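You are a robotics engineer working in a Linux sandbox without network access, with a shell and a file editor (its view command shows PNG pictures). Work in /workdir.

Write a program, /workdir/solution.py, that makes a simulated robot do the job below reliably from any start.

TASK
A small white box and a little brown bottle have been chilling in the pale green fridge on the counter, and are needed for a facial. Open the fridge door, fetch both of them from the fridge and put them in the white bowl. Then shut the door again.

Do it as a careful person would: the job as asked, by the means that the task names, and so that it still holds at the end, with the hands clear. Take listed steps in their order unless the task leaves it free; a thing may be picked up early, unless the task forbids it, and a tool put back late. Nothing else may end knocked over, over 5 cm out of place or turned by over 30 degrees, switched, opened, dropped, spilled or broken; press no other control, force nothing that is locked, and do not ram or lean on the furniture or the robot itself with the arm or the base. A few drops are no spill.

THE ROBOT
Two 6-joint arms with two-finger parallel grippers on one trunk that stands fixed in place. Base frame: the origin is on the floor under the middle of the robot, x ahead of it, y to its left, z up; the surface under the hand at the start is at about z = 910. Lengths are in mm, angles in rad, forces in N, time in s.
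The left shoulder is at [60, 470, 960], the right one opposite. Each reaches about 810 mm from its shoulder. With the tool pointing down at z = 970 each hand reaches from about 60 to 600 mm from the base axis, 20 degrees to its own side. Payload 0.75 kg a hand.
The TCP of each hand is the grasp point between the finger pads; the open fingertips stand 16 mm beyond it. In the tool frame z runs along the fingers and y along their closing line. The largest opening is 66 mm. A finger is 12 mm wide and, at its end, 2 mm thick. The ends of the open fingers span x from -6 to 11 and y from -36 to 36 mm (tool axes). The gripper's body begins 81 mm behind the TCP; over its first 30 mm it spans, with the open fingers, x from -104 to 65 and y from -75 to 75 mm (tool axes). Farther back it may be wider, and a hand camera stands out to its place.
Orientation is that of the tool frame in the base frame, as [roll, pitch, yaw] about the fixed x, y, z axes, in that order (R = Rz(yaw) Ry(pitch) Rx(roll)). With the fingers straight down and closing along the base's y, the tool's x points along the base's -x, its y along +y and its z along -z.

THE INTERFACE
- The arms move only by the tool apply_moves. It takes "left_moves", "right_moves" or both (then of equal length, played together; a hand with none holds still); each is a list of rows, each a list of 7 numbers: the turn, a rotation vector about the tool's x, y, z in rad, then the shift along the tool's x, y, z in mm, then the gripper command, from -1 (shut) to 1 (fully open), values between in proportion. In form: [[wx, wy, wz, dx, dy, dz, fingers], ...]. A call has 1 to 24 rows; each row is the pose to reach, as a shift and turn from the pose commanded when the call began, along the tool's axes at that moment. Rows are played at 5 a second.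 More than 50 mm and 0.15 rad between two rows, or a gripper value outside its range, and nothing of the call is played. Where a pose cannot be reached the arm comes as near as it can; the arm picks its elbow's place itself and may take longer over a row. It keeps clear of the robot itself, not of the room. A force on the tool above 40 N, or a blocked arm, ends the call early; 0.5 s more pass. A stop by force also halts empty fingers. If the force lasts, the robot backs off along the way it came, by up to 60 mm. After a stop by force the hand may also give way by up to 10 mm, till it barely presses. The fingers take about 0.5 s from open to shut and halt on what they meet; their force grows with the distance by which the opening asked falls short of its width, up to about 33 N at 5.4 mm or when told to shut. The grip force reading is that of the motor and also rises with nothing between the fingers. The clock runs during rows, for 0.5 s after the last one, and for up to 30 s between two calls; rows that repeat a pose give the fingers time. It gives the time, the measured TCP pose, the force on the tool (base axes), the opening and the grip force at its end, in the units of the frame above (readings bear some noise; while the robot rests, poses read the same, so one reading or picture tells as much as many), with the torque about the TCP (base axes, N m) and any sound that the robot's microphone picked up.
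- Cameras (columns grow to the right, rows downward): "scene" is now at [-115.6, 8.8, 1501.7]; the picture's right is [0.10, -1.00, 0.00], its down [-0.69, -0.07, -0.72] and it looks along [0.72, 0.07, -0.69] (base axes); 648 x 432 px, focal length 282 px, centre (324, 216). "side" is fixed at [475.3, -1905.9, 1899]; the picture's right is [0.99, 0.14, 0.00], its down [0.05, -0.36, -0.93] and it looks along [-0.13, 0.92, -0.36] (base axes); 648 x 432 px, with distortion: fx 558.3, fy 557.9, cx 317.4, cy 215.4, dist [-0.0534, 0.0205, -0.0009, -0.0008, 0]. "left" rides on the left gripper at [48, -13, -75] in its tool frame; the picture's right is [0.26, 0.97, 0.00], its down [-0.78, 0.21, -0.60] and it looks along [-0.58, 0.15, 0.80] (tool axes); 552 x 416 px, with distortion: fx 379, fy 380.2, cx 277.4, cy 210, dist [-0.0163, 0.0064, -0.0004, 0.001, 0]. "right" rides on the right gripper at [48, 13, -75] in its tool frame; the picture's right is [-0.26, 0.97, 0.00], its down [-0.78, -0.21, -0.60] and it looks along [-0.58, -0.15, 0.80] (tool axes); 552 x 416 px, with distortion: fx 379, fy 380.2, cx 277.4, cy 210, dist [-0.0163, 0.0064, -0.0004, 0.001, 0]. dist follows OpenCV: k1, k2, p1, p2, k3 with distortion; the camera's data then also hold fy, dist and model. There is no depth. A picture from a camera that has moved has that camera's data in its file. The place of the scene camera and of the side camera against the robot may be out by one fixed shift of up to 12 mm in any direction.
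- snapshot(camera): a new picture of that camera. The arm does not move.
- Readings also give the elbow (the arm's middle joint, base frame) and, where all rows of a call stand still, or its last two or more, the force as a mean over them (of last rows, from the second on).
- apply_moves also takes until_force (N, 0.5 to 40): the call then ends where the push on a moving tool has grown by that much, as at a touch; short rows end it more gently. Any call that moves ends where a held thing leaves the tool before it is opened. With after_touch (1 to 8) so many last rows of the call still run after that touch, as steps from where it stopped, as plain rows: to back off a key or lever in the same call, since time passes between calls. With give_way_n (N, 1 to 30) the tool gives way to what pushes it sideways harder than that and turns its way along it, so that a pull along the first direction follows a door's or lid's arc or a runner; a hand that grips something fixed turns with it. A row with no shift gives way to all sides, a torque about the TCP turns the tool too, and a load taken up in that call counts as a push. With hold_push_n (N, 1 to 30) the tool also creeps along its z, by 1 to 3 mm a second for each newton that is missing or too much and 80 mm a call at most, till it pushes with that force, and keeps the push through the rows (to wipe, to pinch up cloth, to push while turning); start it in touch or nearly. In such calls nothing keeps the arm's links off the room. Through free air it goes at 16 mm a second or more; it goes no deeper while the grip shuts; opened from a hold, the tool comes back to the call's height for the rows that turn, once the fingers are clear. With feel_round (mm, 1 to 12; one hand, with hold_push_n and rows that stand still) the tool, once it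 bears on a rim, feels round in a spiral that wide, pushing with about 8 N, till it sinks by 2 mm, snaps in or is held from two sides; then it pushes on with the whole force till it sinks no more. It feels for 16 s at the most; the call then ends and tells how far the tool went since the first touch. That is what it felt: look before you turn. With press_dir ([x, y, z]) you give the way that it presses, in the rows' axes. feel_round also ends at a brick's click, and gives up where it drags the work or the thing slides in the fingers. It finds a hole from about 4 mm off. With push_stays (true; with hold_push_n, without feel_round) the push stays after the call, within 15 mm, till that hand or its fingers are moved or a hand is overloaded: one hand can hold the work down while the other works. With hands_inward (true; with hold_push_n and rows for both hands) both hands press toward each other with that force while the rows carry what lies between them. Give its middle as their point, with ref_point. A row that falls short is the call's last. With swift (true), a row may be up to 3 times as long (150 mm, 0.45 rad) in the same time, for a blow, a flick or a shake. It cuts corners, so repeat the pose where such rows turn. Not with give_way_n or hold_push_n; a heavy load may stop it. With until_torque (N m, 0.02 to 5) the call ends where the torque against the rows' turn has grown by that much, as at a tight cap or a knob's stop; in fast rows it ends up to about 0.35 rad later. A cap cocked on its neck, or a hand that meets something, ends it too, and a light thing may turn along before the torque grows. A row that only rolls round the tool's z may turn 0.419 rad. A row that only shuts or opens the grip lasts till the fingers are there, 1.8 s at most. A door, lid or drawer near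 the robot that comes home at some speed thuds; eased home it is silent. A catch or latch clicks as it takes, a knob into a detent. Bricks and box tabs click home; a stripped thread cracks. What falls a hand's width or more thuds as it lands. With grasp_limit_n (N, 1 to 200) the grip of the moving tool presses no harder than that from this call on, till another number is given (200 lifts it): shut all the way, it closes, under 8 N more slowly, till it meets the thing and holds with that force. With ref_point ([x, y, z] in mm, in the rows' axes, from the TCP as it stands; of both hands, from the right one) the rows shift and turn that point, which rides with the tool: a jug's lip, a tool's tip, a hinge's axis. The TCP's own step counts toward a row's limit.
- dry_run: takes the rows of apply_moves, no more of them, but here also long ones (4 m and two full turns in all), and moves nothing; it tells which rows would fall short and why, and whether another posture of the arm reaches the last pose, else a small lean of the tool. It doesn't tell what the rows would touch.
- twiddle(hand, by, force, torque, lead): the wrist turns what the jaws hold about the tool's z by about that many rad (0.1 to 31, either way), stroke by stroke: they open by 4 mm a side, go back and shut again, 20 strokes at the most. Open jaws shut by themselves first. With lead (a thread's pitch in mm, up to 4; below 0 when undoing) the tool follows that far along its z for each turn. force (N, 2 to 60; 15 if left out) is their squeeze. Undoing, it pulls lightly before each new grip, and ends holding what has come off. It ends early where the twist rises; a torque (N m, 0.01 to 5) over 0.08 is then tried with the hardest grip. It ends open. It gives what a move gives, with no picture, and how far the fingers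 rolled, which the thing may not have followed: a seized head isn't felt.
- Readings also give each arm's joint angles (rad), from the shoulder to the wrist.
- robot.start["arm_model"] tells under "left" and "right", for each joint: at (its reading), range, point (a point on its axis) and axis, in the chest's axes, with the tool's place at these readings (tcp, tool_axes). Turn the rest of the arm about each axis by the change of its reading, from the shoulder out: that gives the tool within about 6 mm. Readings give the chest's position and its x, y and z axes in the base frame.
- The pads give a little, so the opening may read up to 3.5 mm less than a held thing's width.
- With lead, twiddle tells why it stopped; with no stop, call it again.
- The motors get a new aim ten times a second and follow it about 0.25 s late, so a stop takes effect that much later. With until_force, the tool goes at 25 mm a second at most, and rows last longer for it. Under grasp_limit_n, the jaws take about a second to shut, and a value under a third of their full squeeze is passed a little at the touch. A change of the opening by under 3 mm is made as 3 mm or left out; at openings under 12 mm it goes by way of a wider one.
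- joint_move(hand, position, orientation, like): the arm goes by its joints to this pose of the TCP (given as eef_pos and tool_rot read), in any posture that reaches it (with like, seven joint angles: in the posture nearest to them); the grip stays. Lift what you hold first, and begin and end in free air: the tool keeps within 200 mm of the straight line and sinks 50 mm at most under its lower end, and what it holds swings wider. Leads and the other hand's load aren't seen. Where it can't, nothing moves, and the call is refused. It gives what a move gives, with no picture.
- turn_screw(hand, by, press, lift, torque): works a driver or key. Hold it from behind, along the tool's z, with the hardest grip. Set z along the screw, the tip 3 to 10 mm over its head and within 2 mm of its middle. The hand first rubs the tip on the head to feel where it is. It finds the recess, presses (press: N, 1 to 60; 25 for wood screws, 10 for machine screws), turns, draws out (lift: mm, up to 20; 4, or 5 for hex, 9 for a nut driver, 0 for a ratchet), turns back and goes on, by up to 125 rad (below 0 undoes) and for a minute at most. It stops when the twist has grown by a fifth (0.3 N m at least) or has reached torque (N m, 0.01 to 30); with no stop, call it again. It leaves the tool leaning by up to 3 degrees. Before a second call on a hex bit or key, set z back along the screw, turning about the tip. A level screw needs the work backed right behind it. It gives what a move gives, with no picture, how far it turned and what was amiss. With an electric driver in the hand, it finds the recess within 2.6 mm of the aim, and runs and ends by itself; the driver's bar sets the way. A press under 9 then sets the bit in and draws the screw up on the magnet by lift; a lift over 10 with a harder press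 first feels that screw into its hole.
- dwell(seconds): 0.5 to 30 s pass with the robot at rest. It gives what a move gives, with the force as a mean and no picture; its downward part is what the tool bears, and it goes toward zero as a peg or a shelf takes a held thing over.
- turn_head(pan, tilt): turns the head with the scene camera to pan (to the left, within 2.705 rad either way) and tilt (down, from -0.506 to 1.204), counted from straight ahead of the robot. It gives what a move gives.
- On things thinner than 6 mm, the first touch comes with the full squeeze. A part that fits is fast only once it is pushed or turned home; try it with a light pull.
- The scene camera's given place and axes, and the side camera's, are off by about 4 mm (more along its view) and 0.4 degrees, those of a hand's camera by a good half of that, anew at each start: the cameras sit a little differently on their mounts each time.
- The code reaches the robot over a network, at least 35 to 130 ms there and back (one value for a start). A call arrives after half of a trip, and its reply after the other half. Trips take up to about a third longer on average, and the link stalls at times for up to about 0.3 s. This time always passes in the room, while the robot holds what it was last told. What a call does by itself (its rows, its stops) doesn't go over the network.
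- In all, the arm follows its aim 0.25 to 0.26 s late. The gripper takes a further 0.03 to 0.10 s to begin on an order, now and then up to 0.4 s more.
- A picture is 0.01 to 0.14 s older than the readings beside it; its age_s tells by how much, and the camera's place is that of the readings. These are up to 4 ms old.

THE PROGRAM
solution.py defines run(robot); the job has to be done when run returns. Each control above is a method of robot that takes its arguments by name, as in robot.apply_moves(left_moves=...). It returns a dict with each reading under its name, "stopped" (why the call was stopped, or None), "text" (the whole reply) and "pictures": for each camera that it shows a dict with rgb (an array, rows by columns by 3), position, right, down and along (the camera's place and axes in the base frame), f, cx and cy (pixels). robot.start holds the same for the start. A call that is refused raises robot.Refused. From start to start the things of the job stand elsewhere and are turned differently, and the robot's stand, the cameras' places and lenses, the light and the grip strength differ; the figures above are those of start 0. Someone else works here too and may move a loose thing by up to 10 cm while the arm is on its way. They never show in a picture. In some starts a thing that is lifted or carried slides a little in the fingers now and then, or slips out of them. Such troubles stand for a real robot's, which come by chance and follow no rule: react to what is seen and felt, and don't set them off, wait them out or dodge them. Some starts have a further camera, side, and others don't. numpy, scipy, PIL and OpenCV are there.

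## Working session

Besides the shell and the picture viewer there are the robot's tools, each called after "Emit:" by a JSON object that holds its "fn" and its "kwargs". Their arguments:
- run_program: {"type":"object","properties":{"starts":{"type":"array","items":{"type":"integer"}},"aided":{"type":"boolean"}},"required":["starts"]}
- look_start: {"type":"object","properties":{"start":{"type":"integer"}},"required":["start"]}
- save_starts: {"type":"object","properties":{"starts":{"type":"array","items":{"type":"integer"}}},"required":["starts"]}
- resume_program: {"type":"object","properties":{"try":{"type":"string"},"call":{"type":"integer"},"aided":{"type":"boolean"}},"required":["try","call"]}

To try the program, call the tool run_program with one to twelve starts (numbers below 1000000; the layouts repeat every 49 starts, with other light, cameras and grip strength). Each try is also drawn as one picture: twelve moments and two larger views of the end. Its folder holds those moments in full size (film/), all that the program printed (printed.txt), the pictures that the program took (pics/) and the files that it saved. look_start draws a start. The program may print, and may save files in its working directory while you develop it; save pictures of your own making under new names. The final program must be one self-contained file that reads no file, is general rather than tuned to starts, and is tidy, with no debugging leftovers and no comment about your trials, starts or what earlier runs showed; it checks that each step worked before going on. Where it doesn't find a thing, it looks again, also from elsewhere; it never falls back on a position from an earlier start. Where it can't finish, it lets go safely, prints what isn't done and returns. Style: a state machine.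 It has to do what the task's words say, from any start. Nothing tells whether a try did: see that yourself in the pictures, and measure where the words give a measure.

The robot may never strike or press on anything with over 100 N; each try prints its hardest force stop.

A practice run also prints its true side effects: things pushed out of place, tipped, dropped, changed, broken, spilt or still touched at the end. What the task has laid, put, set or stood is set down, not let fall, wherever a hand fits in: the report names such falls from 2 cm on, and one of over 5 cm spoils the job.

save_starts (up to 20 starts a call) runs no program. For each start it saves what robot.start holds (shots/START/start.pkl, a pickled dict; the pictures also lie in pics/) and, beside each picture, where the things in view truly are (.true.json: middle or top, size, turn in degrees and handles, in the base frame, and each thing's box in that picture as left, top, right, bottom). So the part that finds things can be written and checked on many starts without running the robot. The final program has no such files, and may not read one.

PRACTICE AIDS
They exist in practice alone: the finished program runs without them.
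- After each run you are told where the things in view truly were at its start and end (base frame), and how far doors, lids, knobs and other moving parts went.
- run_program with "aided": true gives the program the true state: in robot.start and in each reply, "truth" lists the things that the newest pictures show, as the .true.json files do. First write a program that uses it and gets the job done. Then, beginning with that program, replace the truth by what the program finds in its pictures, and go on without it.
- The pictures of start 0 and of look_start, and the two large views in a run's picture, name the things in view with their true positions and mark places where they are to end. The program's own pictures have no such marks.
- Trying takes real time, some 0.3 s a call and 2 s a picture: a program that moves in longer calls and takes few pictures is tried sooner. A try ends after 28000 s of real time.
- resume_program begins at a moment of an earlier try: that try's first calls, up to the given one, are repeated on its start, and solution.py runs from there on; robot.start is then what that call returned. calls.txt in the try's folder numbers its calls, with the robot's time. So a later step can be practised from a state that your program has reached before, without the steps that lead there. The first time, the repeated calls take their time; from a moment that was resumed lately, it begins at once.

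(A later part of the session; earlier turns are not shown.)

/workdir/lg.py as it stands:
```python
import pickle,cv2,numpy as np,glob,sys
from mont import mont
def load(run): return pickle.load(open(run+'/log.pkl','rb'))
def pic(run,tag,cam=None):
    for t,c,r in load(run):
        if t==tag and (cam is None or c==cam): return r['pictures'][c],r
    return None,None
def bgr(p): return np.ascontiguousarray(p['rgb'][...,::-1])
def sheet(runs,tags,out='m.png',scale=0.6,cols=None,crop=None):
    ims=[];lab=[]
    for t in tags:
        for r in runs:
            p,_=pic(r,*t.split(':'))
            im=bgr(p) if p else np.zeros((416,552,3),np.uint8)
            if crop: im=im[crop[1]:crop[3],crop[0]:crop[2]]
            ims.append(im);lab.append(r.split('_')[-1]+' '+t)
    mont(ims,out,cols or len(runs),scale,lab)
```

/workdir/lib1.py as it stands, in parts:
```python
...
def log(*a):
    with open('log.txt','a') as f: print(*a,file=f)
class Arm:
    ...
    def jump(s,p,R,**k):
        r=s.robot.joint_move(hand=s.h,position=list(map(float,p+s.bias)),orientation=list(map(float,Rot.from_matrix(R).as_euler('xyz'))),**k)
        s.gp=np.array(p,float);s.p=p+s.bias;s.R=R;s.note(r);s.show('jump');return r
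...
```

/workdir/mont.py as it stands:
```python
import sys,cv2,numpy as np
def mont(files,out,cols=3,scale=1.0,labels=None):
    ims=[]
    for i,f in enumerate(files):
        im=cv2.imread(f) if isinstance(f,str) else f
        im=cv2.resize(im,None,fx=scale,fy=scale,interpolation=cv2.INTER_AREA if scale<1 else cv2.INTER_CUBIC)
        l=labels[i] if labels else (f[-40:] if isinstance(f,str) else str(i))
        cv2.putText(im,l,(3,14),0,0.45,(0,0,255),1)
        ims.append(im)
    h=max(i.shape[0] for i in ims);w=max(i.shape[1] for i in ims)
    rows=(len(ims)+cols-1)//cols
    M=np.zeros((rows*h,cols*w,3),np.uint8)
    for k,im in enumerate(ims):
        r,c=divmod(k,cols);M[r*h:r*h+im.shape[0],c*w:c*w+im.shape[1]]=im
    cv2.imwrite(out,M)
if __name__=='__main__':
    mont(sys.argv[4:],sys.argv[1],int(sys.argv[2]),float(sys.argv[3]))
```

View /workdir/m.png

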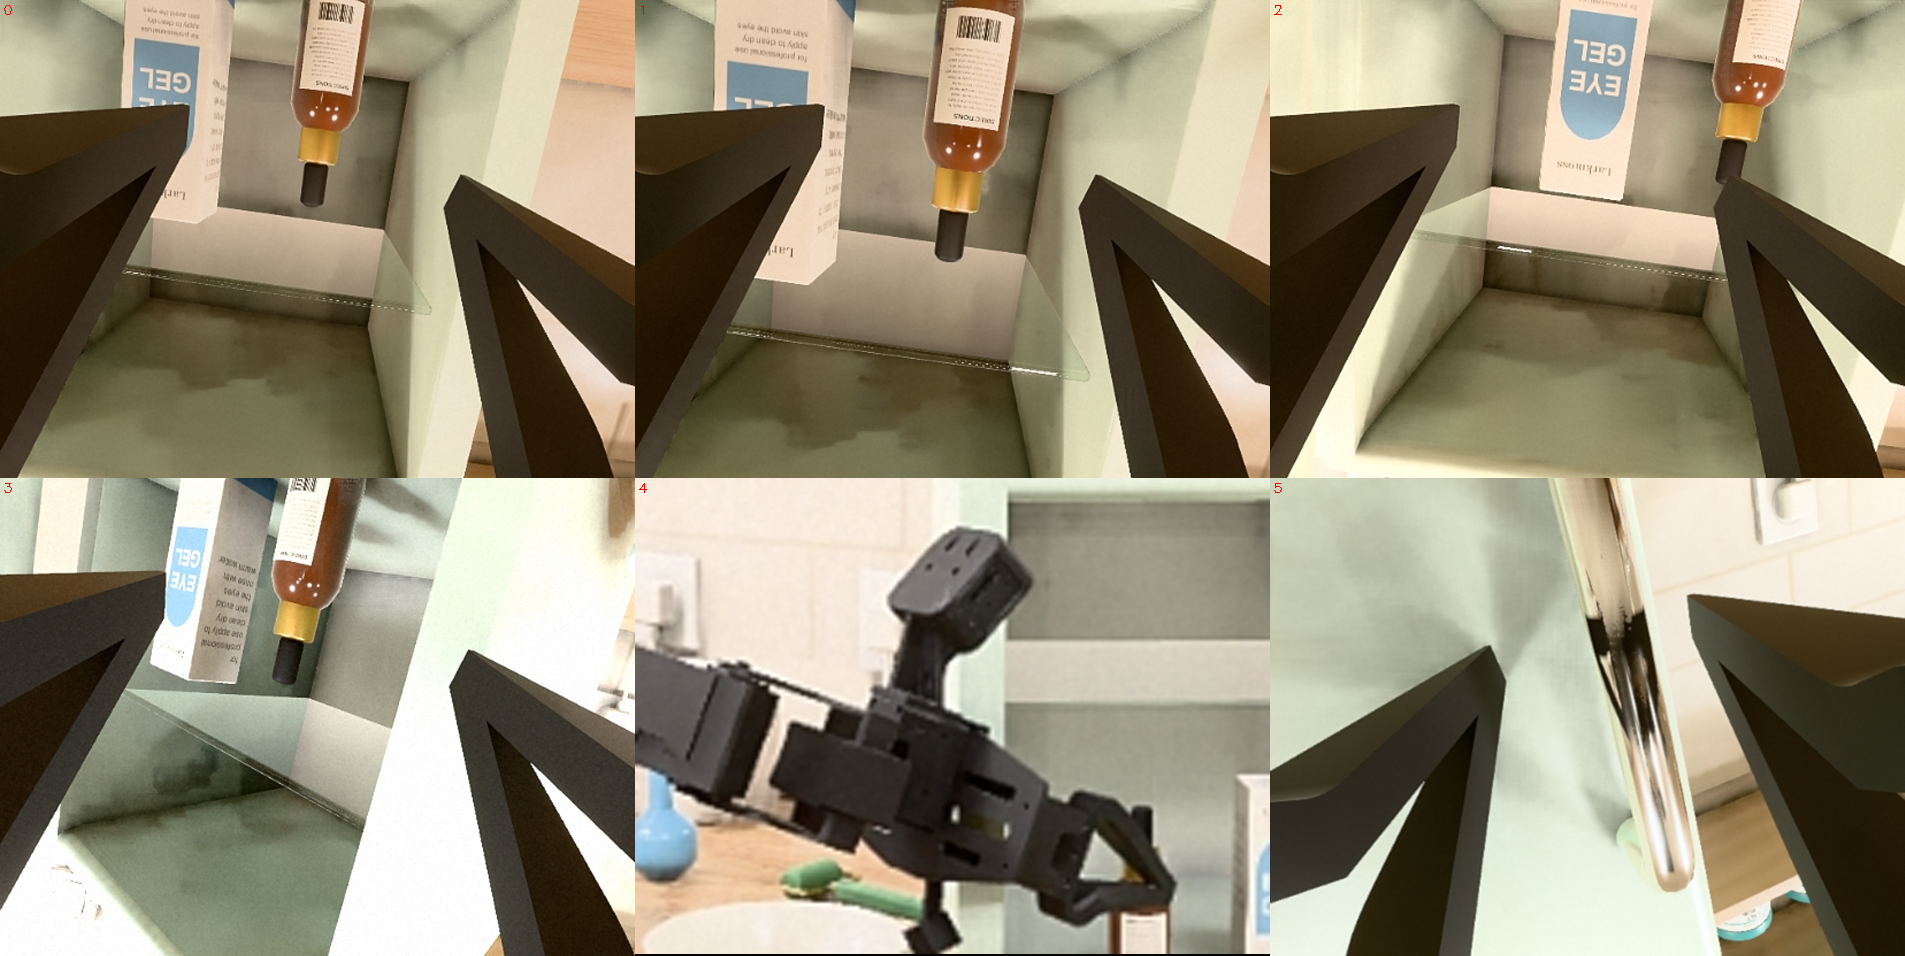

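View /workdir/m2.png

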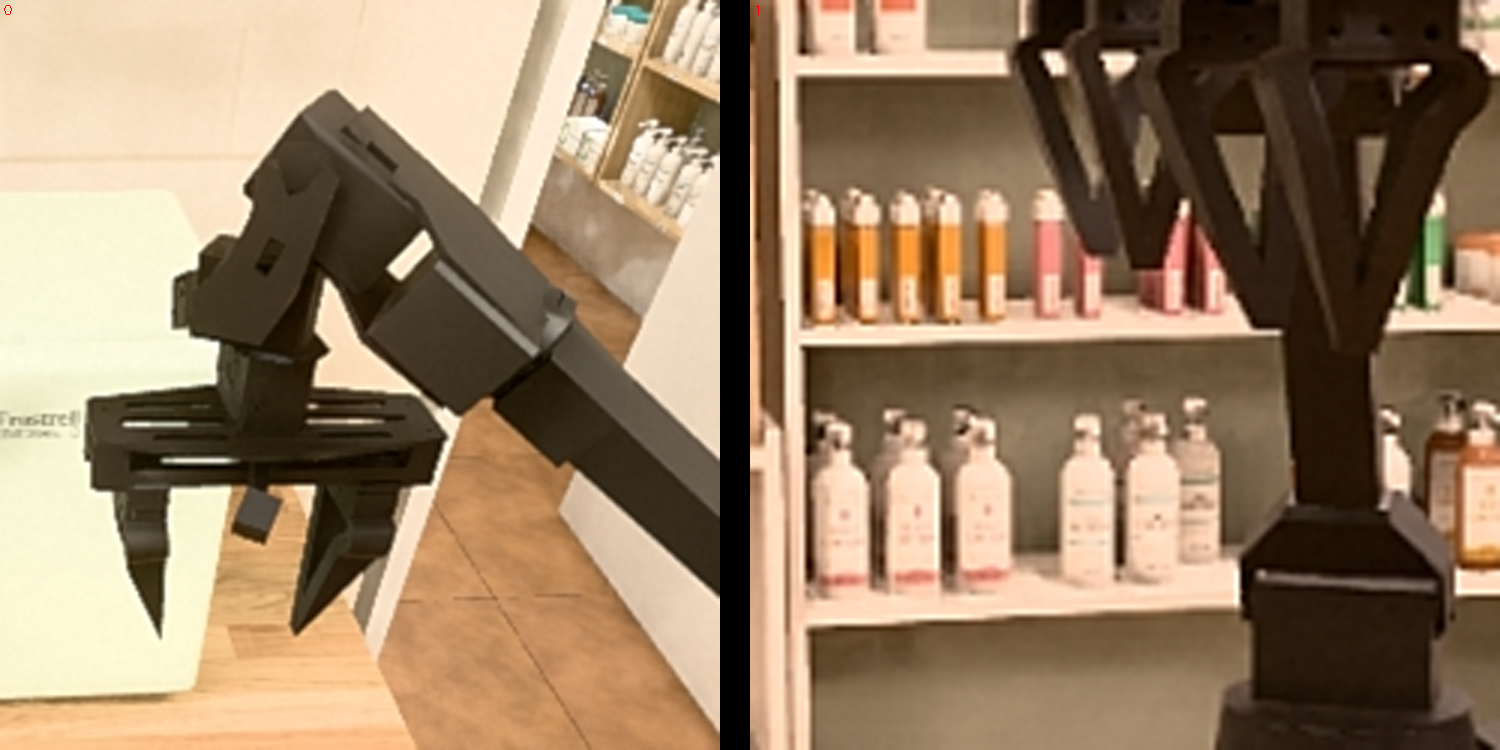

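```bash
cd /workdir; cat > cam.py <<'E'
import numpy as np,cv2
class View:
    def __init__(s,p):
        s.rgb=np.asarray(p['rgb']);s.pos=np.array(p['position'],float)
        u,_,vt=np.linalg.svd(np.array([p['right'],p['down'],p['along']],float));s.R=u@vt
        s.f=np.array([p['f'],p.get('fy',p['f'])]);s.c=np.array([p['cx'],p['cy']],float)
        s.k=np.array(p.get('dist',np.zeros(5)),float)
    def project(s,P):
        q=(np.asarray(P,float)-s.pos)@s.R.T
        x,y=q[...,0]/q[...,2],q[...,1]/q[...,2];r2=x*x+y*y;k=s.k
        g=1+r2*(k[0]+r2*k[1])
        return np.stack([x*g+2*k[2]*x*y+k[3]*(r2+2*x*x),y*g+k[2]*(r2+2*y*y)+2*k[3]*x*y],-1)*s.f+s.c-0.5
    def ray(s,uv):
        n=(np.asarray(uv,float)+0.5-s.c)/s.f
        r2=(n**2).sum(-1,keepdims=True);n=n/(1+r2*(s.k[0]+r2*s.k[1]))
        d=np.concatenate([n,np.ones_like(n[...,:1])],-1)@s.R
        return d/np.linalg.norm(d,axis=-1,keepdims=True)
    def on(s,uv,axis,val):
        d=s.ray(uv);return s.pos+d*((val-s.pos[axis])/d[...,axis])[...,None]
def rect(v,o,ex,ey,xr,yr,k=4,grid=10):
    xs=np.arange(xr[0],xr[1],1/k);ys=np.arange(yr[1],yr[0],-1/k)
    P=np.array(o)+xs[None,:,None]*np.array(ex)+ys[:,None,None]*np.array(ey)
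    uv=v.project(P).astype(np.float32)
    im=cv2.remap(np.ascontiguousarray(v.rgb[...,::-1]),uv[...,0],uv[...,1],cv2.INTER_CUBIC)
    ov=im.copy()
    for x in range(int(np.ceil(xr[0]/grid))*grid,int(xr[1]),grid):
        c=int((x-xr[0])*k);cv2.line(ov,(c,0),(c,im.shape[0]),(255,0,0),1)
        if x%(2*grid)==0: cv2.putText(im,str(x),(c,im.shape[0]-5),0,0.4,(0,0,255),1)
    for y in range(int(np.ceil(yr[0]/grid))*grid,int(yr[1]),grid):
        c=int((yr[1]-y)*k);cv2.line(ov,(0,c),(im.shape[1],c),(255,0,0),1)
        if y%(2*grid)==0: cv2.putText(im,str(y),(0,c),0,0.4,(0,0,255),1)
    return cv2.addWeighted(im,0.75,ov,0.25,0)
E
python3 -c "
from lg import *;from cam import *
ims=[]
for s,t,o in ((26,'bottle70',(600,95,958)),(19,'bottle70',(500,95,958)),(26,'box70',(584,30,958)),(19,'box70',(484,30,958))):
    v=View(pic('runs/005_start%d'%s,t)[0]);ims.append(rect(v,o,(0,-1,0),(0,0,1),(-40,40),(-10,125),k=6))
mont(ims,'m.png',4)
"
```

```text
(no output)
```

View /workdir/m.png

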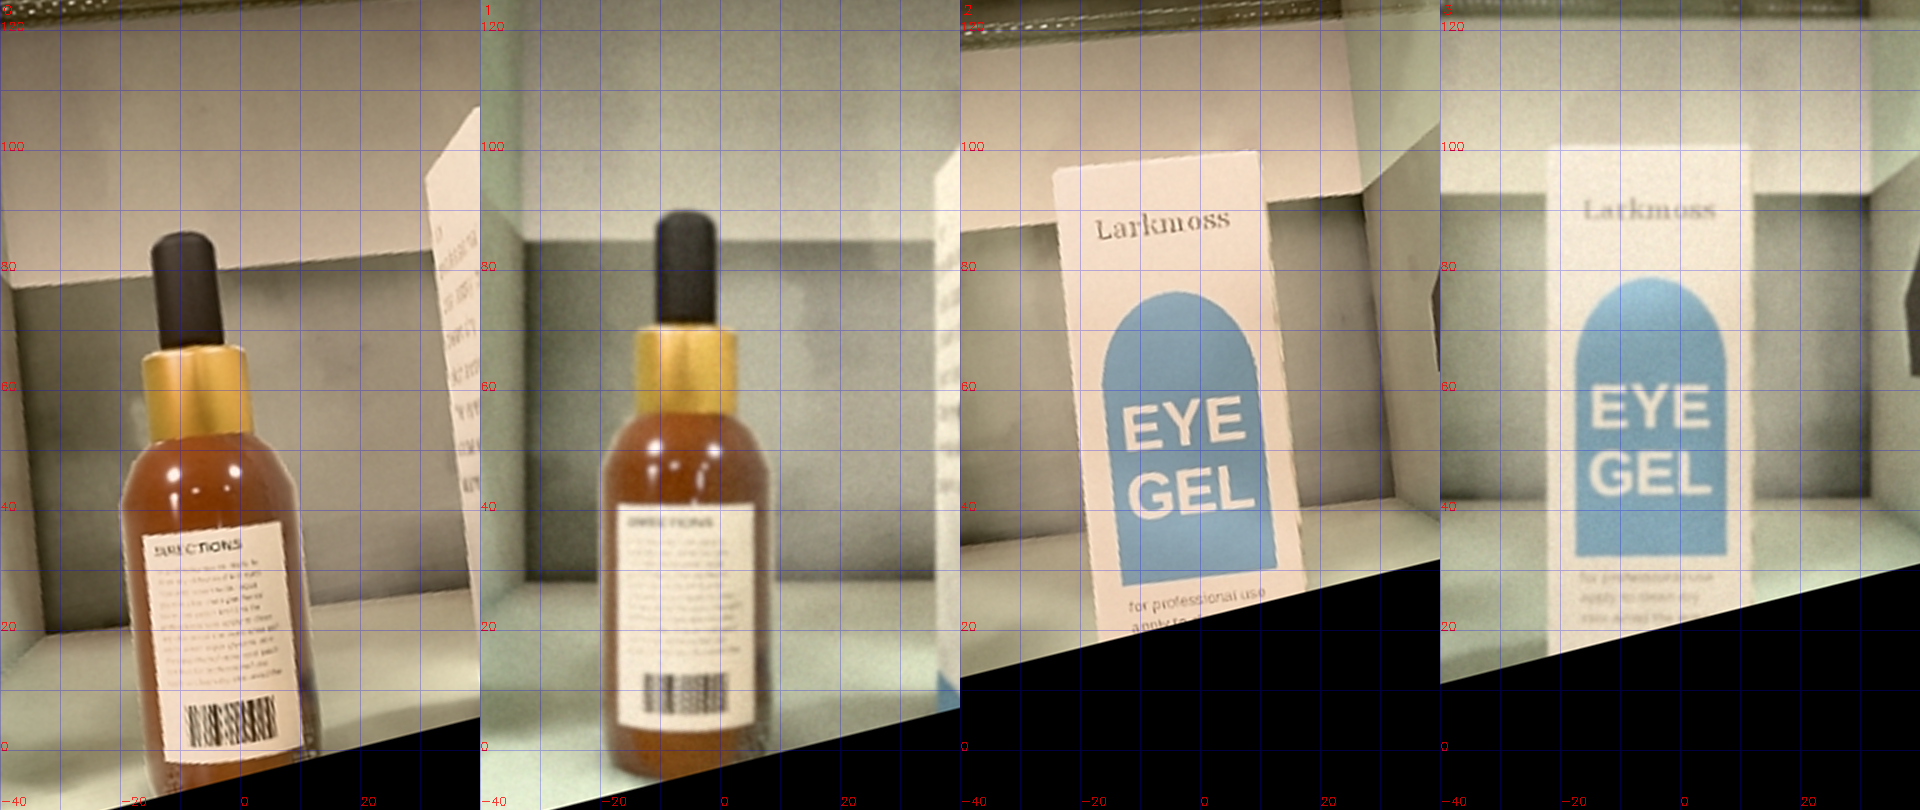

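```bash
cd /workdir; cat > vis.py <<'E'
import numpy as np,cv2
from scipy.spatial.transform import Rotation as Rot
from scipy.ndimage import gaussian_filter1d
def V(*a): return np.array(a,float)
class View:
    def __init__(s,p):
        s.rgb=np.asarray(p['rgb']);s.pos=np.array(p['position'],float)
        u,_,vt=np.linalg.svd(np.array([p['right'],p['down'],p['along']],float));s.R=u@vt
        s.f=np.array([p['f'],p.get('fy',p['f'])]);s.c=np.array([p['cx'],p['cy']],float)
        s.k=np.array(p.get('dist',np.zeros(5)),float)
        s.hidden=np.zeros(s.rgb.shape[:2],np.uint8)
        r,g,b=np.moveaxis(cv2.GaussianBlur(s.rgb.astype(np.float32),(0,0),0.6)+8,-1,0)
        rg,rb=(r-g)/(r+g),(r-b)/(r+b)
        ramp=lambda x,a,b_: np.clip((x-a)/(b_-a),0,1)
        s.maps={'blue':ramp(-rb,0.0,0.25),'amber':ramp(rg,0.12,0.34)*ramp(rb,0.25,0.5),
                'gold':ramp(rb,0.22,0.45)*ramp(rg,0.26,0.16)*ramp(r,70,120),
                'dark':ramp(np.maximum(r,g),115,60),'light':(r+g+b)/300+4*np.clip(rg,-0.05,0.05)}
    def project(s,P):
        q=(np.asarray(P,float)-s.pos)@s.R.T
        z=np.maximum(q[...,2],5.)
        x,y=q[...,0]/z,q[...,1]/z;r2=np.minimum(x*x+y*y,2);k=s.k
        g=1+r2*(k[0]+r2*k[1])
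        return np.stack([x*g,y*g],-1)*s.f+s.c-0.5
    def ray(s,uv):
        n=(np.asarray(uv,float)+0.5-s.c)/s.f
        r2=(n**2).sum(-1,keepdims=True);n=n/(1+r2*(s.k[0]+r2*s.k[1]))
        d=np.concatenate([n,np.ones_like(n[...,:1])],-1)@s.R
        return d/np.linalg.norm(d,axis=-1,keepdims=True)
    def on(s,uv,axis,val):
        d=s.ray(uv);return s.pos+d*((val-s.pos[axis])/d[...,axis])[...,None]
    def hide(s,P,grow=3):
        h=cv2.convexHull(np.clip(s.project(P),-5000,5000).astype(np.int32))
        cv2.fillConvexPoly(s.hidden,h,1);cv2.polylines(s.hidden,[h],True,1,2*grow+1)
    def hide_fingers(s,p,R,w):
        for sg in (-1,1):
            P=np.array([(x,sg*(w/2+y),z) for z,xs,ys in ((17,(-6,8),(0,3)),(-32,(-29,31),(0,22)),(-50,(-25,25),(0,28))) for x in xs for y in ys])
            s.hide(p+P@R.T)
def sample(img,uv,border=0):
    uv=np.asarray(uv,np.float32);sh=uv.shape[:-1];uv=uv.reshape(-1,uv.shape[-2],2)
    return cv2.remap(img,uv[...,0],uv[...,1],cv2.INTER_LINEAR,borderMode=cv2.BORDER_CONSTANT,borderValue=border).reshape(sh+img.shape[2:])
def lathe(prof,n=24):
    a=np.linspace(0,2*np.pi,n,endpoint=False)
    return np.concatenate([np.c_[r*np.cos(a),r*np.sin(a),np.full(n,z)] for r,z in prof])
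def cuboid(lo,hi): return np.array([(x,y,z) for x in (lo[0],hi[0]) for y in (lo[1],hi[1]) for z in (lo[2],hi[2])],float)
a=np.linspace(0,np.pi,13)
LABEL=np.r_[np.c_[np.full(13,-16.),12.5*np.cos(a),70.5+12.5*np.sin(a)],[(-16,-12.5,36.5),(-16,12.5,36.5)]]
MODELS={'bottle':[('amber',lathe([(14.5,45),(14.5,49),(13.3,54),(10.8,57.7),(8,59.5)])),('gold',lathe([(8.4,59.5),(8.4,74)])),('dark',lathe([(5.2,74.5),(5.2,90),(3,93)]))],
 'box':[('blue',LABEL),('light',cuboid((-16,-17.5,0),(16,17.5,105)))]}
def outline(v,P,pos,R,spacing=3.):
    uv=v.project(pos+P@R.T).astype(np.float32)
    i=cv2.convexHull(uv,returnPoints=False)[:,0];j=np.roll(i,-1)
    d=uv[j]-uv[i];L=np.linalg.norm(d,axis=1)+1e-9;cum=np.r_[0,np.cumsum(L)]
    n=int(np.clip(cum[-1]/spacing,12,240));t=(np.arange(n)+0.5)*cum[-1]/n
    e=np.searchsorted(cum,t)-1;f=((t-cum[e])/L[e])[:,None]
    nrm=np.c_[d[e,1],-d[e,0]]/L[e][:,None]
    return P[i[e]]*(1-f)+P[j[e]]*f,nrm
def fit(v,parts,pos,R,sp,sr,ranges=(14,9,6,4,3,2.5),draw=None):
    pos0,R0=np.array(pos,float),R;x=np.zeros(6);sig=np.r_[sp,np.radians(sr)]
    pose=lambda x:(pos0+x[:3],Rot.from_rotvec(x[3:]).as_matrix()@R0)
    for rg in ranges:
        pos,R=pose(x);Ps,Ns,Ts,Ws,Ss=[],[],[],[],[]
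        t=np.arange(-rg-1.5,rg+1.6,0.5)
        for ch,P in parts:
            Q,N=outline(v,P,pos,R);uv=v.project(pos+Q@R.T)
            line=uv[:,None]+t[:,None]*N[:,None]
            pr=sample(v.maps[ch],line);hid=sample(v.hidden,line,1)>0
            g=-gaussian_filter1d(pr,1.6,axis=1,order=1,mode='nearest')*5
            g[cv2.dilate(hid.astype(np.uint8),np.ones((1,7),np.uint8))>0]=0
            k=np.clip((g*np.exp(-0.5*(t/rg)**2)).argmax(1),1,len(t)-2);r=np.arange(len(k))
            a,b,c=g[r,k-1],g[r,k],g[r,k+1]
            off=t[k]+0.5*np.clip(0.5*(a-c)/np.minimum(a-2*b+c,-1e-6),-1,1)
            seen=~hid[:,len(t)//2]
            Ps.append(Q);Ns.append(N);Ts.append(uv+off[:,None]*N);Ws.append(np.clip(b/0.35,0,1)*seen);Ss.append(seen)
        Q,N,T,W,S=map(np.concatenate,(Ps,Ns,Ts,Ws,Ss))
        def res(x):
            p,R=pose(x);return ((v.project(p+Q@R.T)-T)*N).sum(1)
        for it in range(3):
            r=res(x);J=np.stack([(res(x+np.eye(6)[i]*h)-r)/h for i,h in enumerate([.1]*3+[1e-3]*3)],1)
            w=W/(1+(r/max(0.8,rg/3))**2)/max(1.5,rg/3)**2
            x=x-np.linalg.solve(J.T@(w[:,None]*J)+np.diag(sig**-2.),J.T@(w*r)+x/sig**2)
    r=res(x);good=(W>0.4)&(abs(r)<1.5)
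    if draw is not None:
        for u,g_,s_ in zip(v.project(pose(x)[0]+Q@pose(x)[1].T),good,S):
            if s_: cv2.circle(draw,(int(round(u[0])),int(round(u[1]))),1,(0,200,0) if g_ else (0,0,255),-1)
    return *pose(x),good.sum()/max(S.sum(),0.5*len(S))
def blobs(mask,least):
    n,lab,st,cen=cv2.connectedComponentsWithStats(mask.astype(np.uint8))
    return [(cen[i],st[i,4]) for i in np.argsort(-st[:,4]) if i and st[i,4]>=least]
def close_item(v,name,pos,R,draw=None):
    ch,P=MODELS[name][0] if name=='box' else MODELS[name][1]
    mid=P.mean(0) if name=='bottle' else V(-16,0,58);best=None
    m=(v.maps[ch]>0.5)&(v.hidden==0)
    m=cv2.morphologyEx(m.astype(np.uint8),cv2.MORPH_CLOSE,np.ones((7,7),np.uint8))
    c0=pos+R@mid
    for uv,area in blobs(m,60)[:4]:
        c=v.pos+v.ray(uv)*np.linalg.norm(c0-v.pos)
        if np.linalg.norm(c-c0)>60: continue
        r=fit(v,MODELS[name],c-R@mid,R,(15,15,15),(4,4,10 if name=='box' else .1))
        if best is None or r[2]>best[2]: best=r
    if best is not None and draw is not None: fit(v,MODELS[name],best[0],best[1],(15,15,15),(4,4,10),ranges=(2.5,),draw=draw)
    return best
E
cat > t1.py <<'E'
from lg import *;from vis import *
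np.set_printoptions(precision=1,suppress=True)
ims=[]
for s in (1,19,26,10,15):
  for n in ('bottle','box'):
    for d in (110,70):
        p,r=pic('runs/005_start%d'%s,n+str(d));v=View(p)
        tp=V(*r['left_eef_pos']);tR=Rot.from_euler('xyz',r['left_tool_rot']).as_matrix()
        v.hide_fingers(tp,tR,r['left_grip_width'])
        t=[x for x in r['truth'] if x['name'].endswith(n) and x['name'][:3] in('eye','lav')]
        if not t: continue
        t=t[0];pos=V(*t['centre'][:2],958);R=Rot.from_euler('z',t['yaw']-90,degrees=True).as_matrix()
        im=bgr(p);cs,_=cv2.findContours(v.hidden,0,1);cv2.drawContours(im,cs,-1,(255,0,0),1)
        b=close_item(v,n,pos,R,im)
        if b: print(s,n,d,(b[0]+b[1][:,2]*60-pos-V(0,0,60)),np.degrees(Rot.from_matrix(b[1]@R.T).as_rotvec()),round(b[2],2))
        if d==70 and s!=19: ims.append(im)
mont(ims,'m.png',4,0.85)
E
python3 t1.py
```

```text
Traceback (most recent call last):
  File "/workdir/t1.py", line 8, in <module>
    tp=V(*r['left_eef_pos']);tR=Rot.from_euler('xyz',r['left_tool_rot']).as_matrix()
          ~^^^^^^^^^^^^^^^^
KeyError: 'left_eef_pos'
```

View /workdir/m.png

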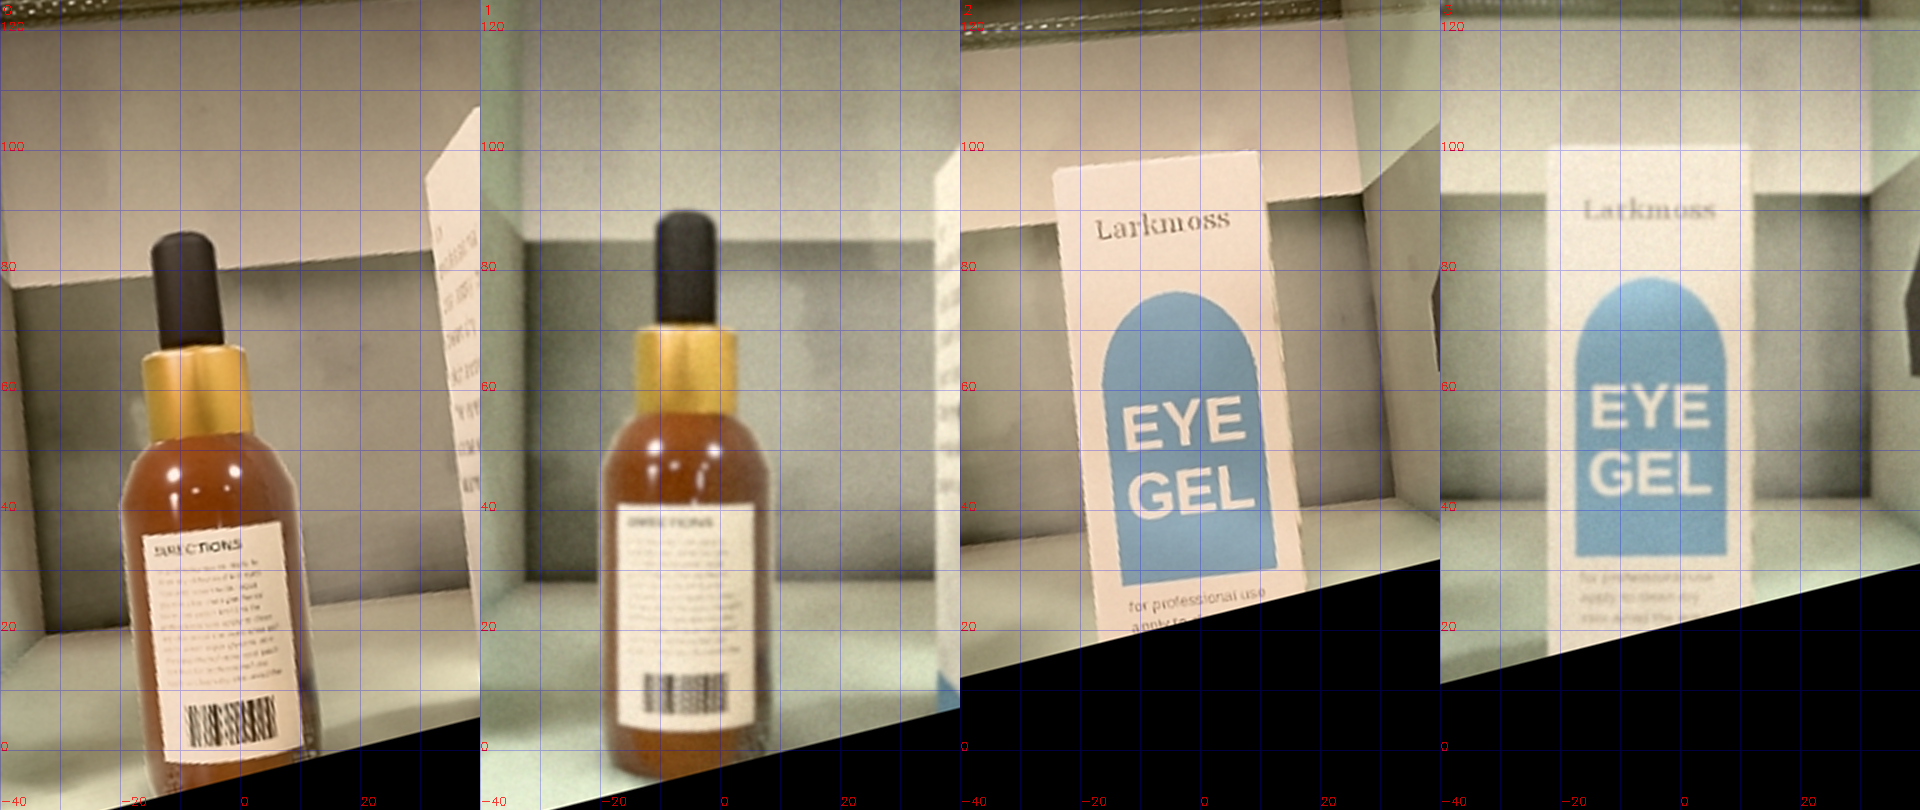

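```bash
cd /workdir; python3 - <<'E'
import pickle,numpy as np
from vis import *
np.set_printoptions(precision=4,suppress=True)
for h in ('left','right'):
    P=[];Q=[]
    for s in range(49):
        d=pickle.load(open(f'shots/{s}/start.pkl','rb'));v=View(d['pictures'][h])
        R=Rot.from_euler('xyz',d[h+'_tool_rot']).as_matrix()
        P.append(R.T@(v.pos-d[h+'_eef_pos']));Q.append(v.R@R)
    print(h,np.mean(P,0),np.std(P,0),np.mean(Q,0).tolist(),np.std(Q,0).max())
from lg import *
print(load('runs/005_start1')[1][2].keys(), load('runs/005_start1')[1][2]['text'][:300])
E
cat >> lg.py <<'E'
def toolpose(v,h):
    s=1 if h=='left' else -1
    M=np.array([[0.2547*s,0.967,0],[-0.7758,0.2043*s,-0.5970],[-0.5773,0.1521*s,0.8022]])
    R=v.R.T@M
    return v.pos-R@np.array([48.4,-12.8*s,-75.3]),R
E
sed -i "s/tp=V(\*r\['left_eef_pos'\]).*/tp,tR=toolpose(v,'left')/; s/r\['left_grip_width'\]/66/" t1.py; python3 t1.py
```

```text
left [ 47.7135 -12.8412 -75.3422] [0.5609 0.6004 0.1861] [[0.25579230830866523, 0.9667306489962781, -0.00015870593513558678], [-0.7757582739958655, 0.20516419289362772, -0.5967446944994821], [-0.5768594989760976, 0.15276631898973878, 0.8024294007094308]] 0.001134488759212626
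right [ 47.6859  12.4434 -75.2866] [0.6166 0.6778 0.1814] [[-0.2561430580300336, 0.9666379671909514, -2.3346071032086134e-05], [-0.7757197652959194, -0.20556728904572735, -0.5966560380357394], [-0.5767556425125456, -0.15281150631860935, 0.8024954152608064]] 0.0010488210795545781
dict_keys(['stopped', 'text', 'taken', 'truth', 'pictures']) taken
1 bottle 110 [9.8 7.7 2.8] [ 0.5  0.7 -0. ] 0.66
1 bottle 70 [8.7 6.4 2.9] [ 1.2 -3.2 -0. ] 0.68
1 box 110 [2.2 7.5 1.5] [ 1.7 -0.9 -5.4] 0.97
1 box 70 [3.4 6.4 0.3] [ 2.  -2.2 -3. ] 0.95
19 bottle 110 [13.   6.5 -4.3] [-1.   2.3 -0. ] 0.62
19 bottle 70 [ 7.   5.8 -2.9] [-0.5 -0.9 -0. ] 0.67
19 box 110 [  1.6   7.6 -15.2] [-0.1 -0.9  6.4] 0.74
19 box 70 [ 2.7  5.7 -4.3] [-0.  -0.9  2.2] 0.87
26 bottle 110 [-2.3  6.6 -8.5] [-6.3  3.4 -0. ] 0.73
26 bottle 70 [ 2.3  6.4 -7. ] [-6.3 -1.2 -0. ] 0.71
10 bottle 110 [ 4.2 12.4 -5.3] [ 0.7  2.4 -0. ] 0.62
10 bottle 70 [10.8  9.5 -3. ] [-0.2 -1.   0. ] 0.64
15 bottle 110 [-6.2  1.  -6.8] [ 1.8  2.5 -0. ] 0.67
15 bottle 70 [-5.4  0.8 -5.8] [ 1.  -2.3 -0. ] 0.61
15 box 110 [-9.3  3.4 -5.7] [2.7 3.5 0.6] 0.78
15 box 70 [-3.7  1.6  3.9] [ 1.1  0.3 -0.8] 0.43
```

View /workdir/m.png

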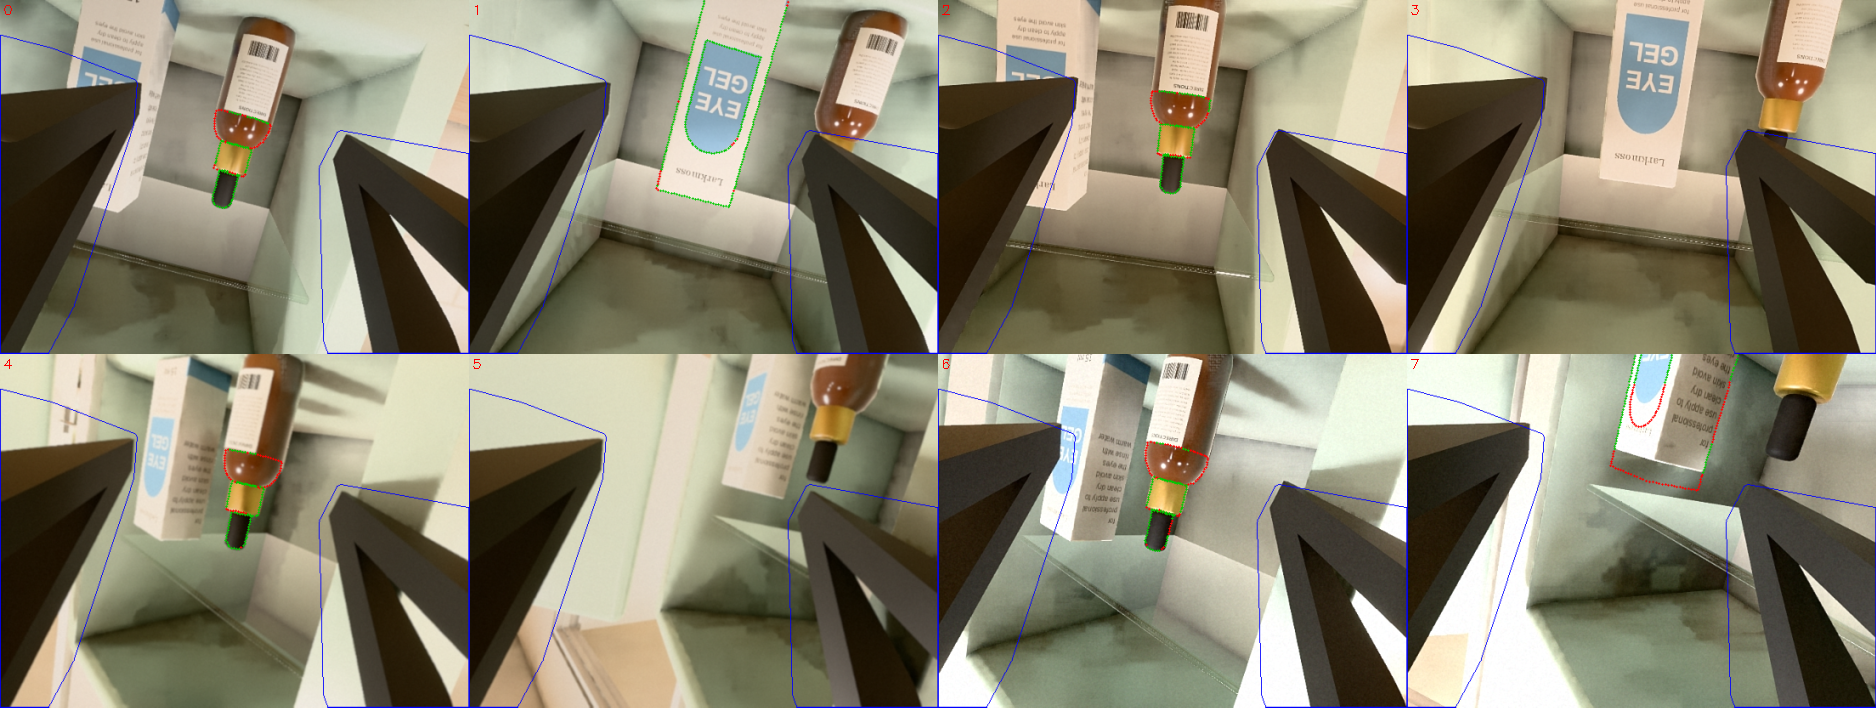

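```bash
cd /workdir; python3 - <<'E'
from lg import *
ims=[]
for s in (0,10,15,26,7,33,38,42):
    a=cv2.imread(f'shots/{s}/pics/000_scene.png')[40:320,180:520]
    f=np.log(cv2.GaussianBlur(a.astype(np.float32),(0,0),0.7)+10)
    b,g,r=np.moveaxis(f,-1,0)
    gr=g-r-0.25*(b-r);gr-=np.median(gr)
    sat=r-b
    gray=lambda x,lo,hi:cv2.cvtColor(np.clip((x-lo)/(hi-lo)*255,0,255).astype(np.uint8),cv2.COLOR_GRAY2BGR)
    ims+=[a,gray(gr,-0.08,0.15),gray(-sat,-0.7,0.1)]
mont(ims,'m.png',6,0.92)
E
```

```text
(no output)
```

View /workdir/m.png

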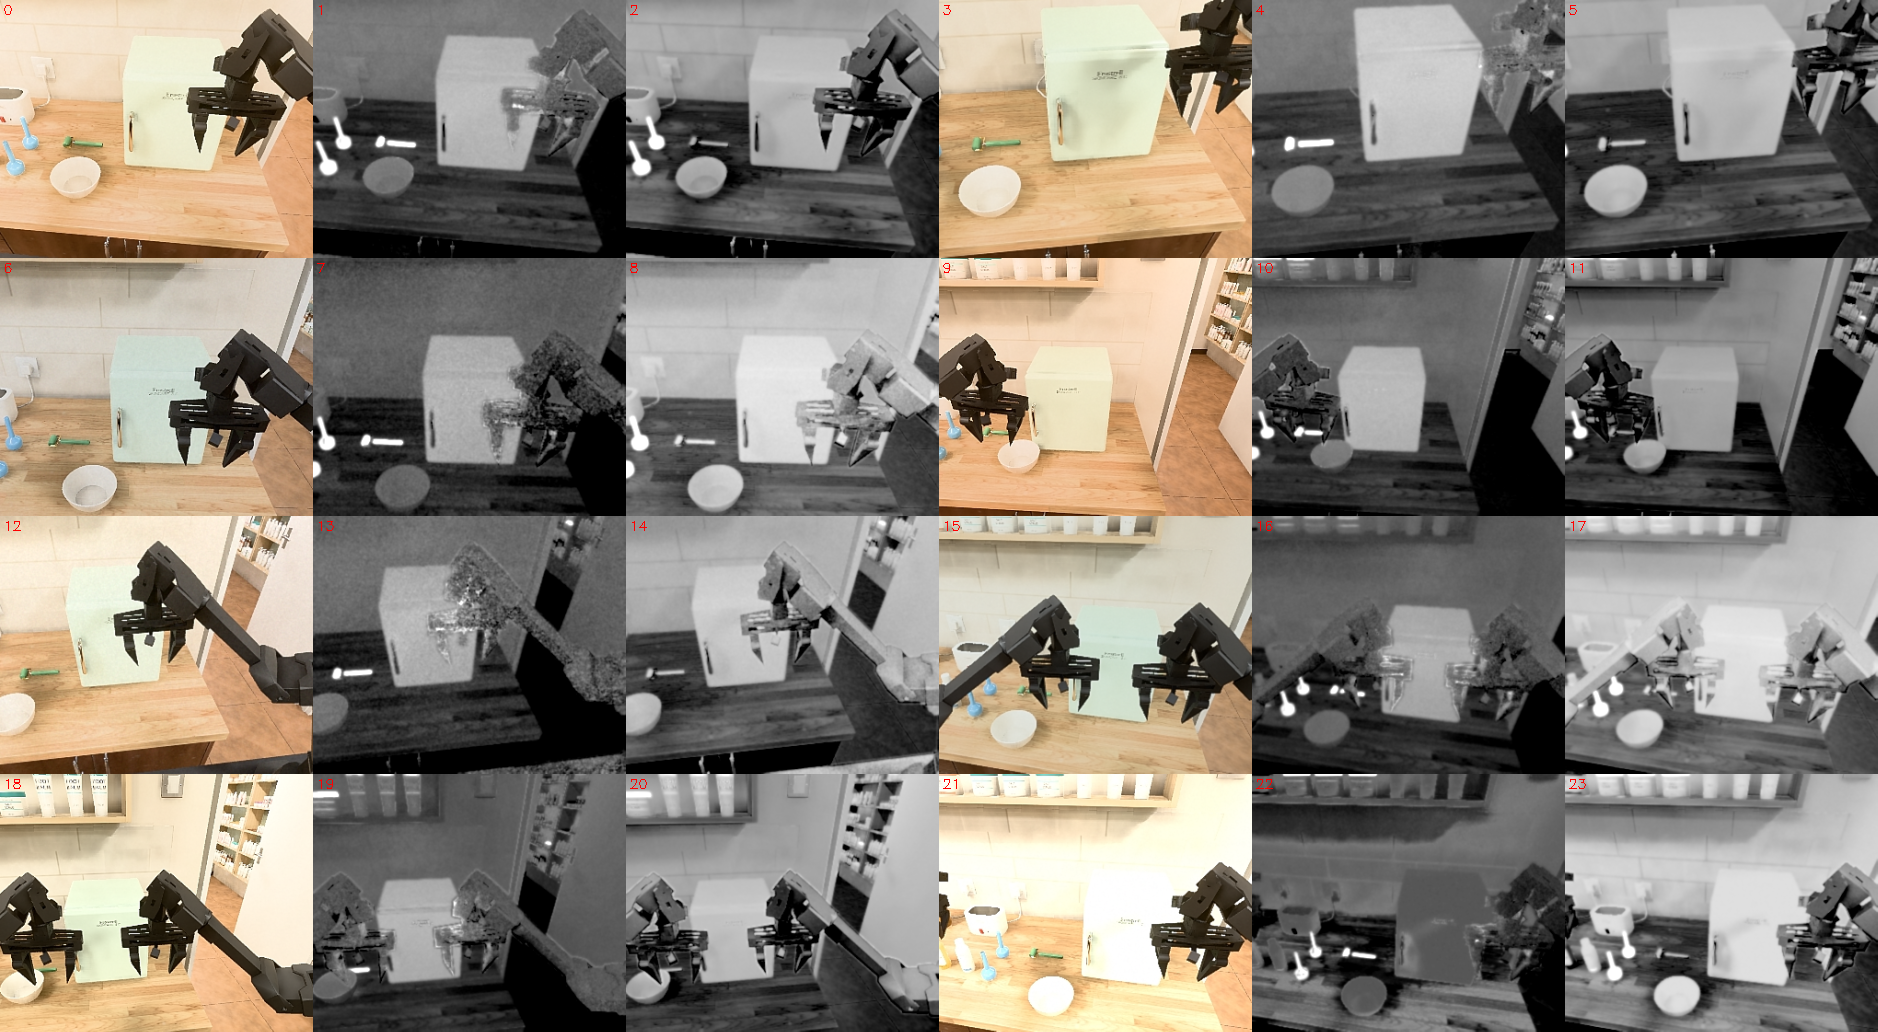

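```bash
cd /workdir; python3 - <<'E'
from lg import *;from vis import *
import json
for s in range(49):
    d=pickle.load(open(f'shots/{s}/start.pkl','rb'));v=View(d['pictures']['scene'])
    t={x['name']:x for x in json.load(open(f'shots/{s}/pics/000_scene.true.json'))['things']}
    pv=V(*t['skincare fridge door']['pivot'])
    P=np.array([pv+(0,y,z) for y in range(20,220,10) for z in range(30,280,10)]);c=sample(v.rgb,v.project(P)[None])[0];c=c[c.sum(1)>400]
    o=[(d['pictures'][k]['rgb'][...,1]>=254).mean().round(2) for k in ('scene','left','right')]
    print(s,np.median(c,0).astype(int),*o,int(v.rgb.mean()),end=' | ' if s%3<2 else '\n')
print()
for s in (1,10,15,19,26):
    for t,c,r in load('runs/005_start%d'%s):
        if c=='scene':
            v=View(r['pictures'][c]);print(np.median(sample(v.rgb,v.project(np.array([(330,y,910) for y in range(-100,0,5)]))[None])[0],0).astype(int),int(v.rgb.mean()),end=' ')
    v=View(pickle.load(open(f'shots/{s}/start.pkl','rb'))['pictures']['scene']);print('start',np.median(sample(v.rgb,v.project(np.array([(330,y,910) for y in range(-100,0,5)]))[None])[0],0),int(v.rgb.mean()))
E
```

```text
0 [237 235 206] 0.0 0.0 0.15 152 | 1 [235 240 214] 0.0 0.0 0.13 164 | 2 [223 230 202] 0.0 0.0 0.0 153
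3 [239 248 227] 0.2 0.02 0.17 184 | 4 [215 226 194] 0.0 0.0 0.01 151 | 5 [250 247 211] 0.0 0.0 0.16 156
6 [227 233 203] 0.0 0.0 0.0 160 | 7 [235 240 216] 0.0 0.0 0.04 159 | 8 [243 241 210] 0.0 0.0 0.05 151
9 [251 250 218] 0.0 0.0 0.0 164 | 10 [226 228 196] 0.0 0.0 0.0 150 | 11 [245 245 211] 0.0 0.0 0.0 160
12 [254 254 242] 0.18 0.04 0.0 169 | 13 [253 254 219] 0.05 0.0 0.11 161 | 14 [255 255 242] 0.15 0.08 0.16 170
15 [205 218 205] 0.0 0.07 0.13 143 | 16 [248 255 229] 0.08 0.01 0.0 165 | 17 [236 245 212] 0.0 0.27 0.1 163
18 [255 254 218] 0.04 0.01 0.0 156 | 19 [245 249 218] 0.01 0.0 0.0 160 | 20 [248 251 222] 0.02 0.0 0.0 154
21 [223 234 207] 0.01 0.0 0.0 156 | 22 [222 217 185] 0.0 0.0 0.0 140 | 23 [248 243 203] 0.0 0.13 0.0 162
24 [225 239 211] 0.01 0.0 0.01 148 | 25 [234 235 204] 0.01 0.0 0.0 163 | 26 [238 227 193] 0.0 0.0 0.0 150
27 [254 254 254] 0.21 0.0 0.02 165 | 28 [217 217 187] 0.0 0.0 0.0 146 | 29 [239 246 210] 0.01 0.05 0.0 157
30 [223 243 229] 0.0 0.0 0.0 166 | 31 [222 255 255] 0.11 0.11 0.0 167 | 32 [228 230 205] 0.0 0.0 0.0 146
33 [209 224 206] 0.0 0.0 0.01 143 | 34 [226 239 224] 0.0 0.02 0.02 145 | 35 [235 236 214] 0.0 0.0 0.01 150
36 [202 199 173] 0.0 0.0 0.0 135 | 37 [235 238 212] 0.0 0.0 0.15 155 | 38 [234 243 209] 0.03 0.0 0.01 160
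39 [209 223 205] 0.0 0.04 0.0 131 | 40 [220 234 213] 0.0 0.04 0.0 156 | 41 [254 250 223] 0.03 0.0 0.0 154
42 [255 255 254] 0.28 0.01 0.0 183 | 43 [251 251 226] 0.03 0.0 0.0 168 | 44 [234 236 205] 0.0 0.0 0.14 145
45 [247 249 222] 0.02 0.0 0.0 163 | 46 [254 254 254] 0.45 0.0 0.0 205 | 47 [229 227 182] 0.0 0.0 0.0 150
48 [244 248 215] 0.01 0.0 0.01 156 | 
[242 206 163] 157 [234 197 149] 155 [231 193 142] 155 [241 207 162] 157 [187 152 106] 152 [232 196 144] 153 [224 188 138] 153 start [240.  204.  157.5] 164
[236 199 152] 158 [231 192 139] 153 [232 195 144] 153 [237 202 155] 161 [227 189 134] 154 start [235.5 199.5 153. ] 150
[216 188 153] 141 [212 183 146] 134 [198 172 132] 135 [217 189 154] 141 [54 49 47] 138 start [211.5 183.  144. ] 143
[253 206 157] 161 [251 204 153] 159 [247 199 144] 158 [252 206 156] 161 [41 32 17] 155 [229 184 127] 157 [216 174 120] 157 start [253.5 207.5 160.5] 160
[213 155 101] 146 [218 159 105] 147 [214 156 102] 146 [216 158 103] 147 [199 143  90] 142 [194 140  87] 144 [188 136  83] 145 start [208.5 151.5  98.5] 150
```

```bash
cd /workdir; python3 mont.py m.png 3 1 shots/{46,27,31}/pics/000_scene.png shots/17/pics/000_left.png shots/3/pics/000_right.png shots/23/pics/000_left.png
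```

```text
(no output)
```

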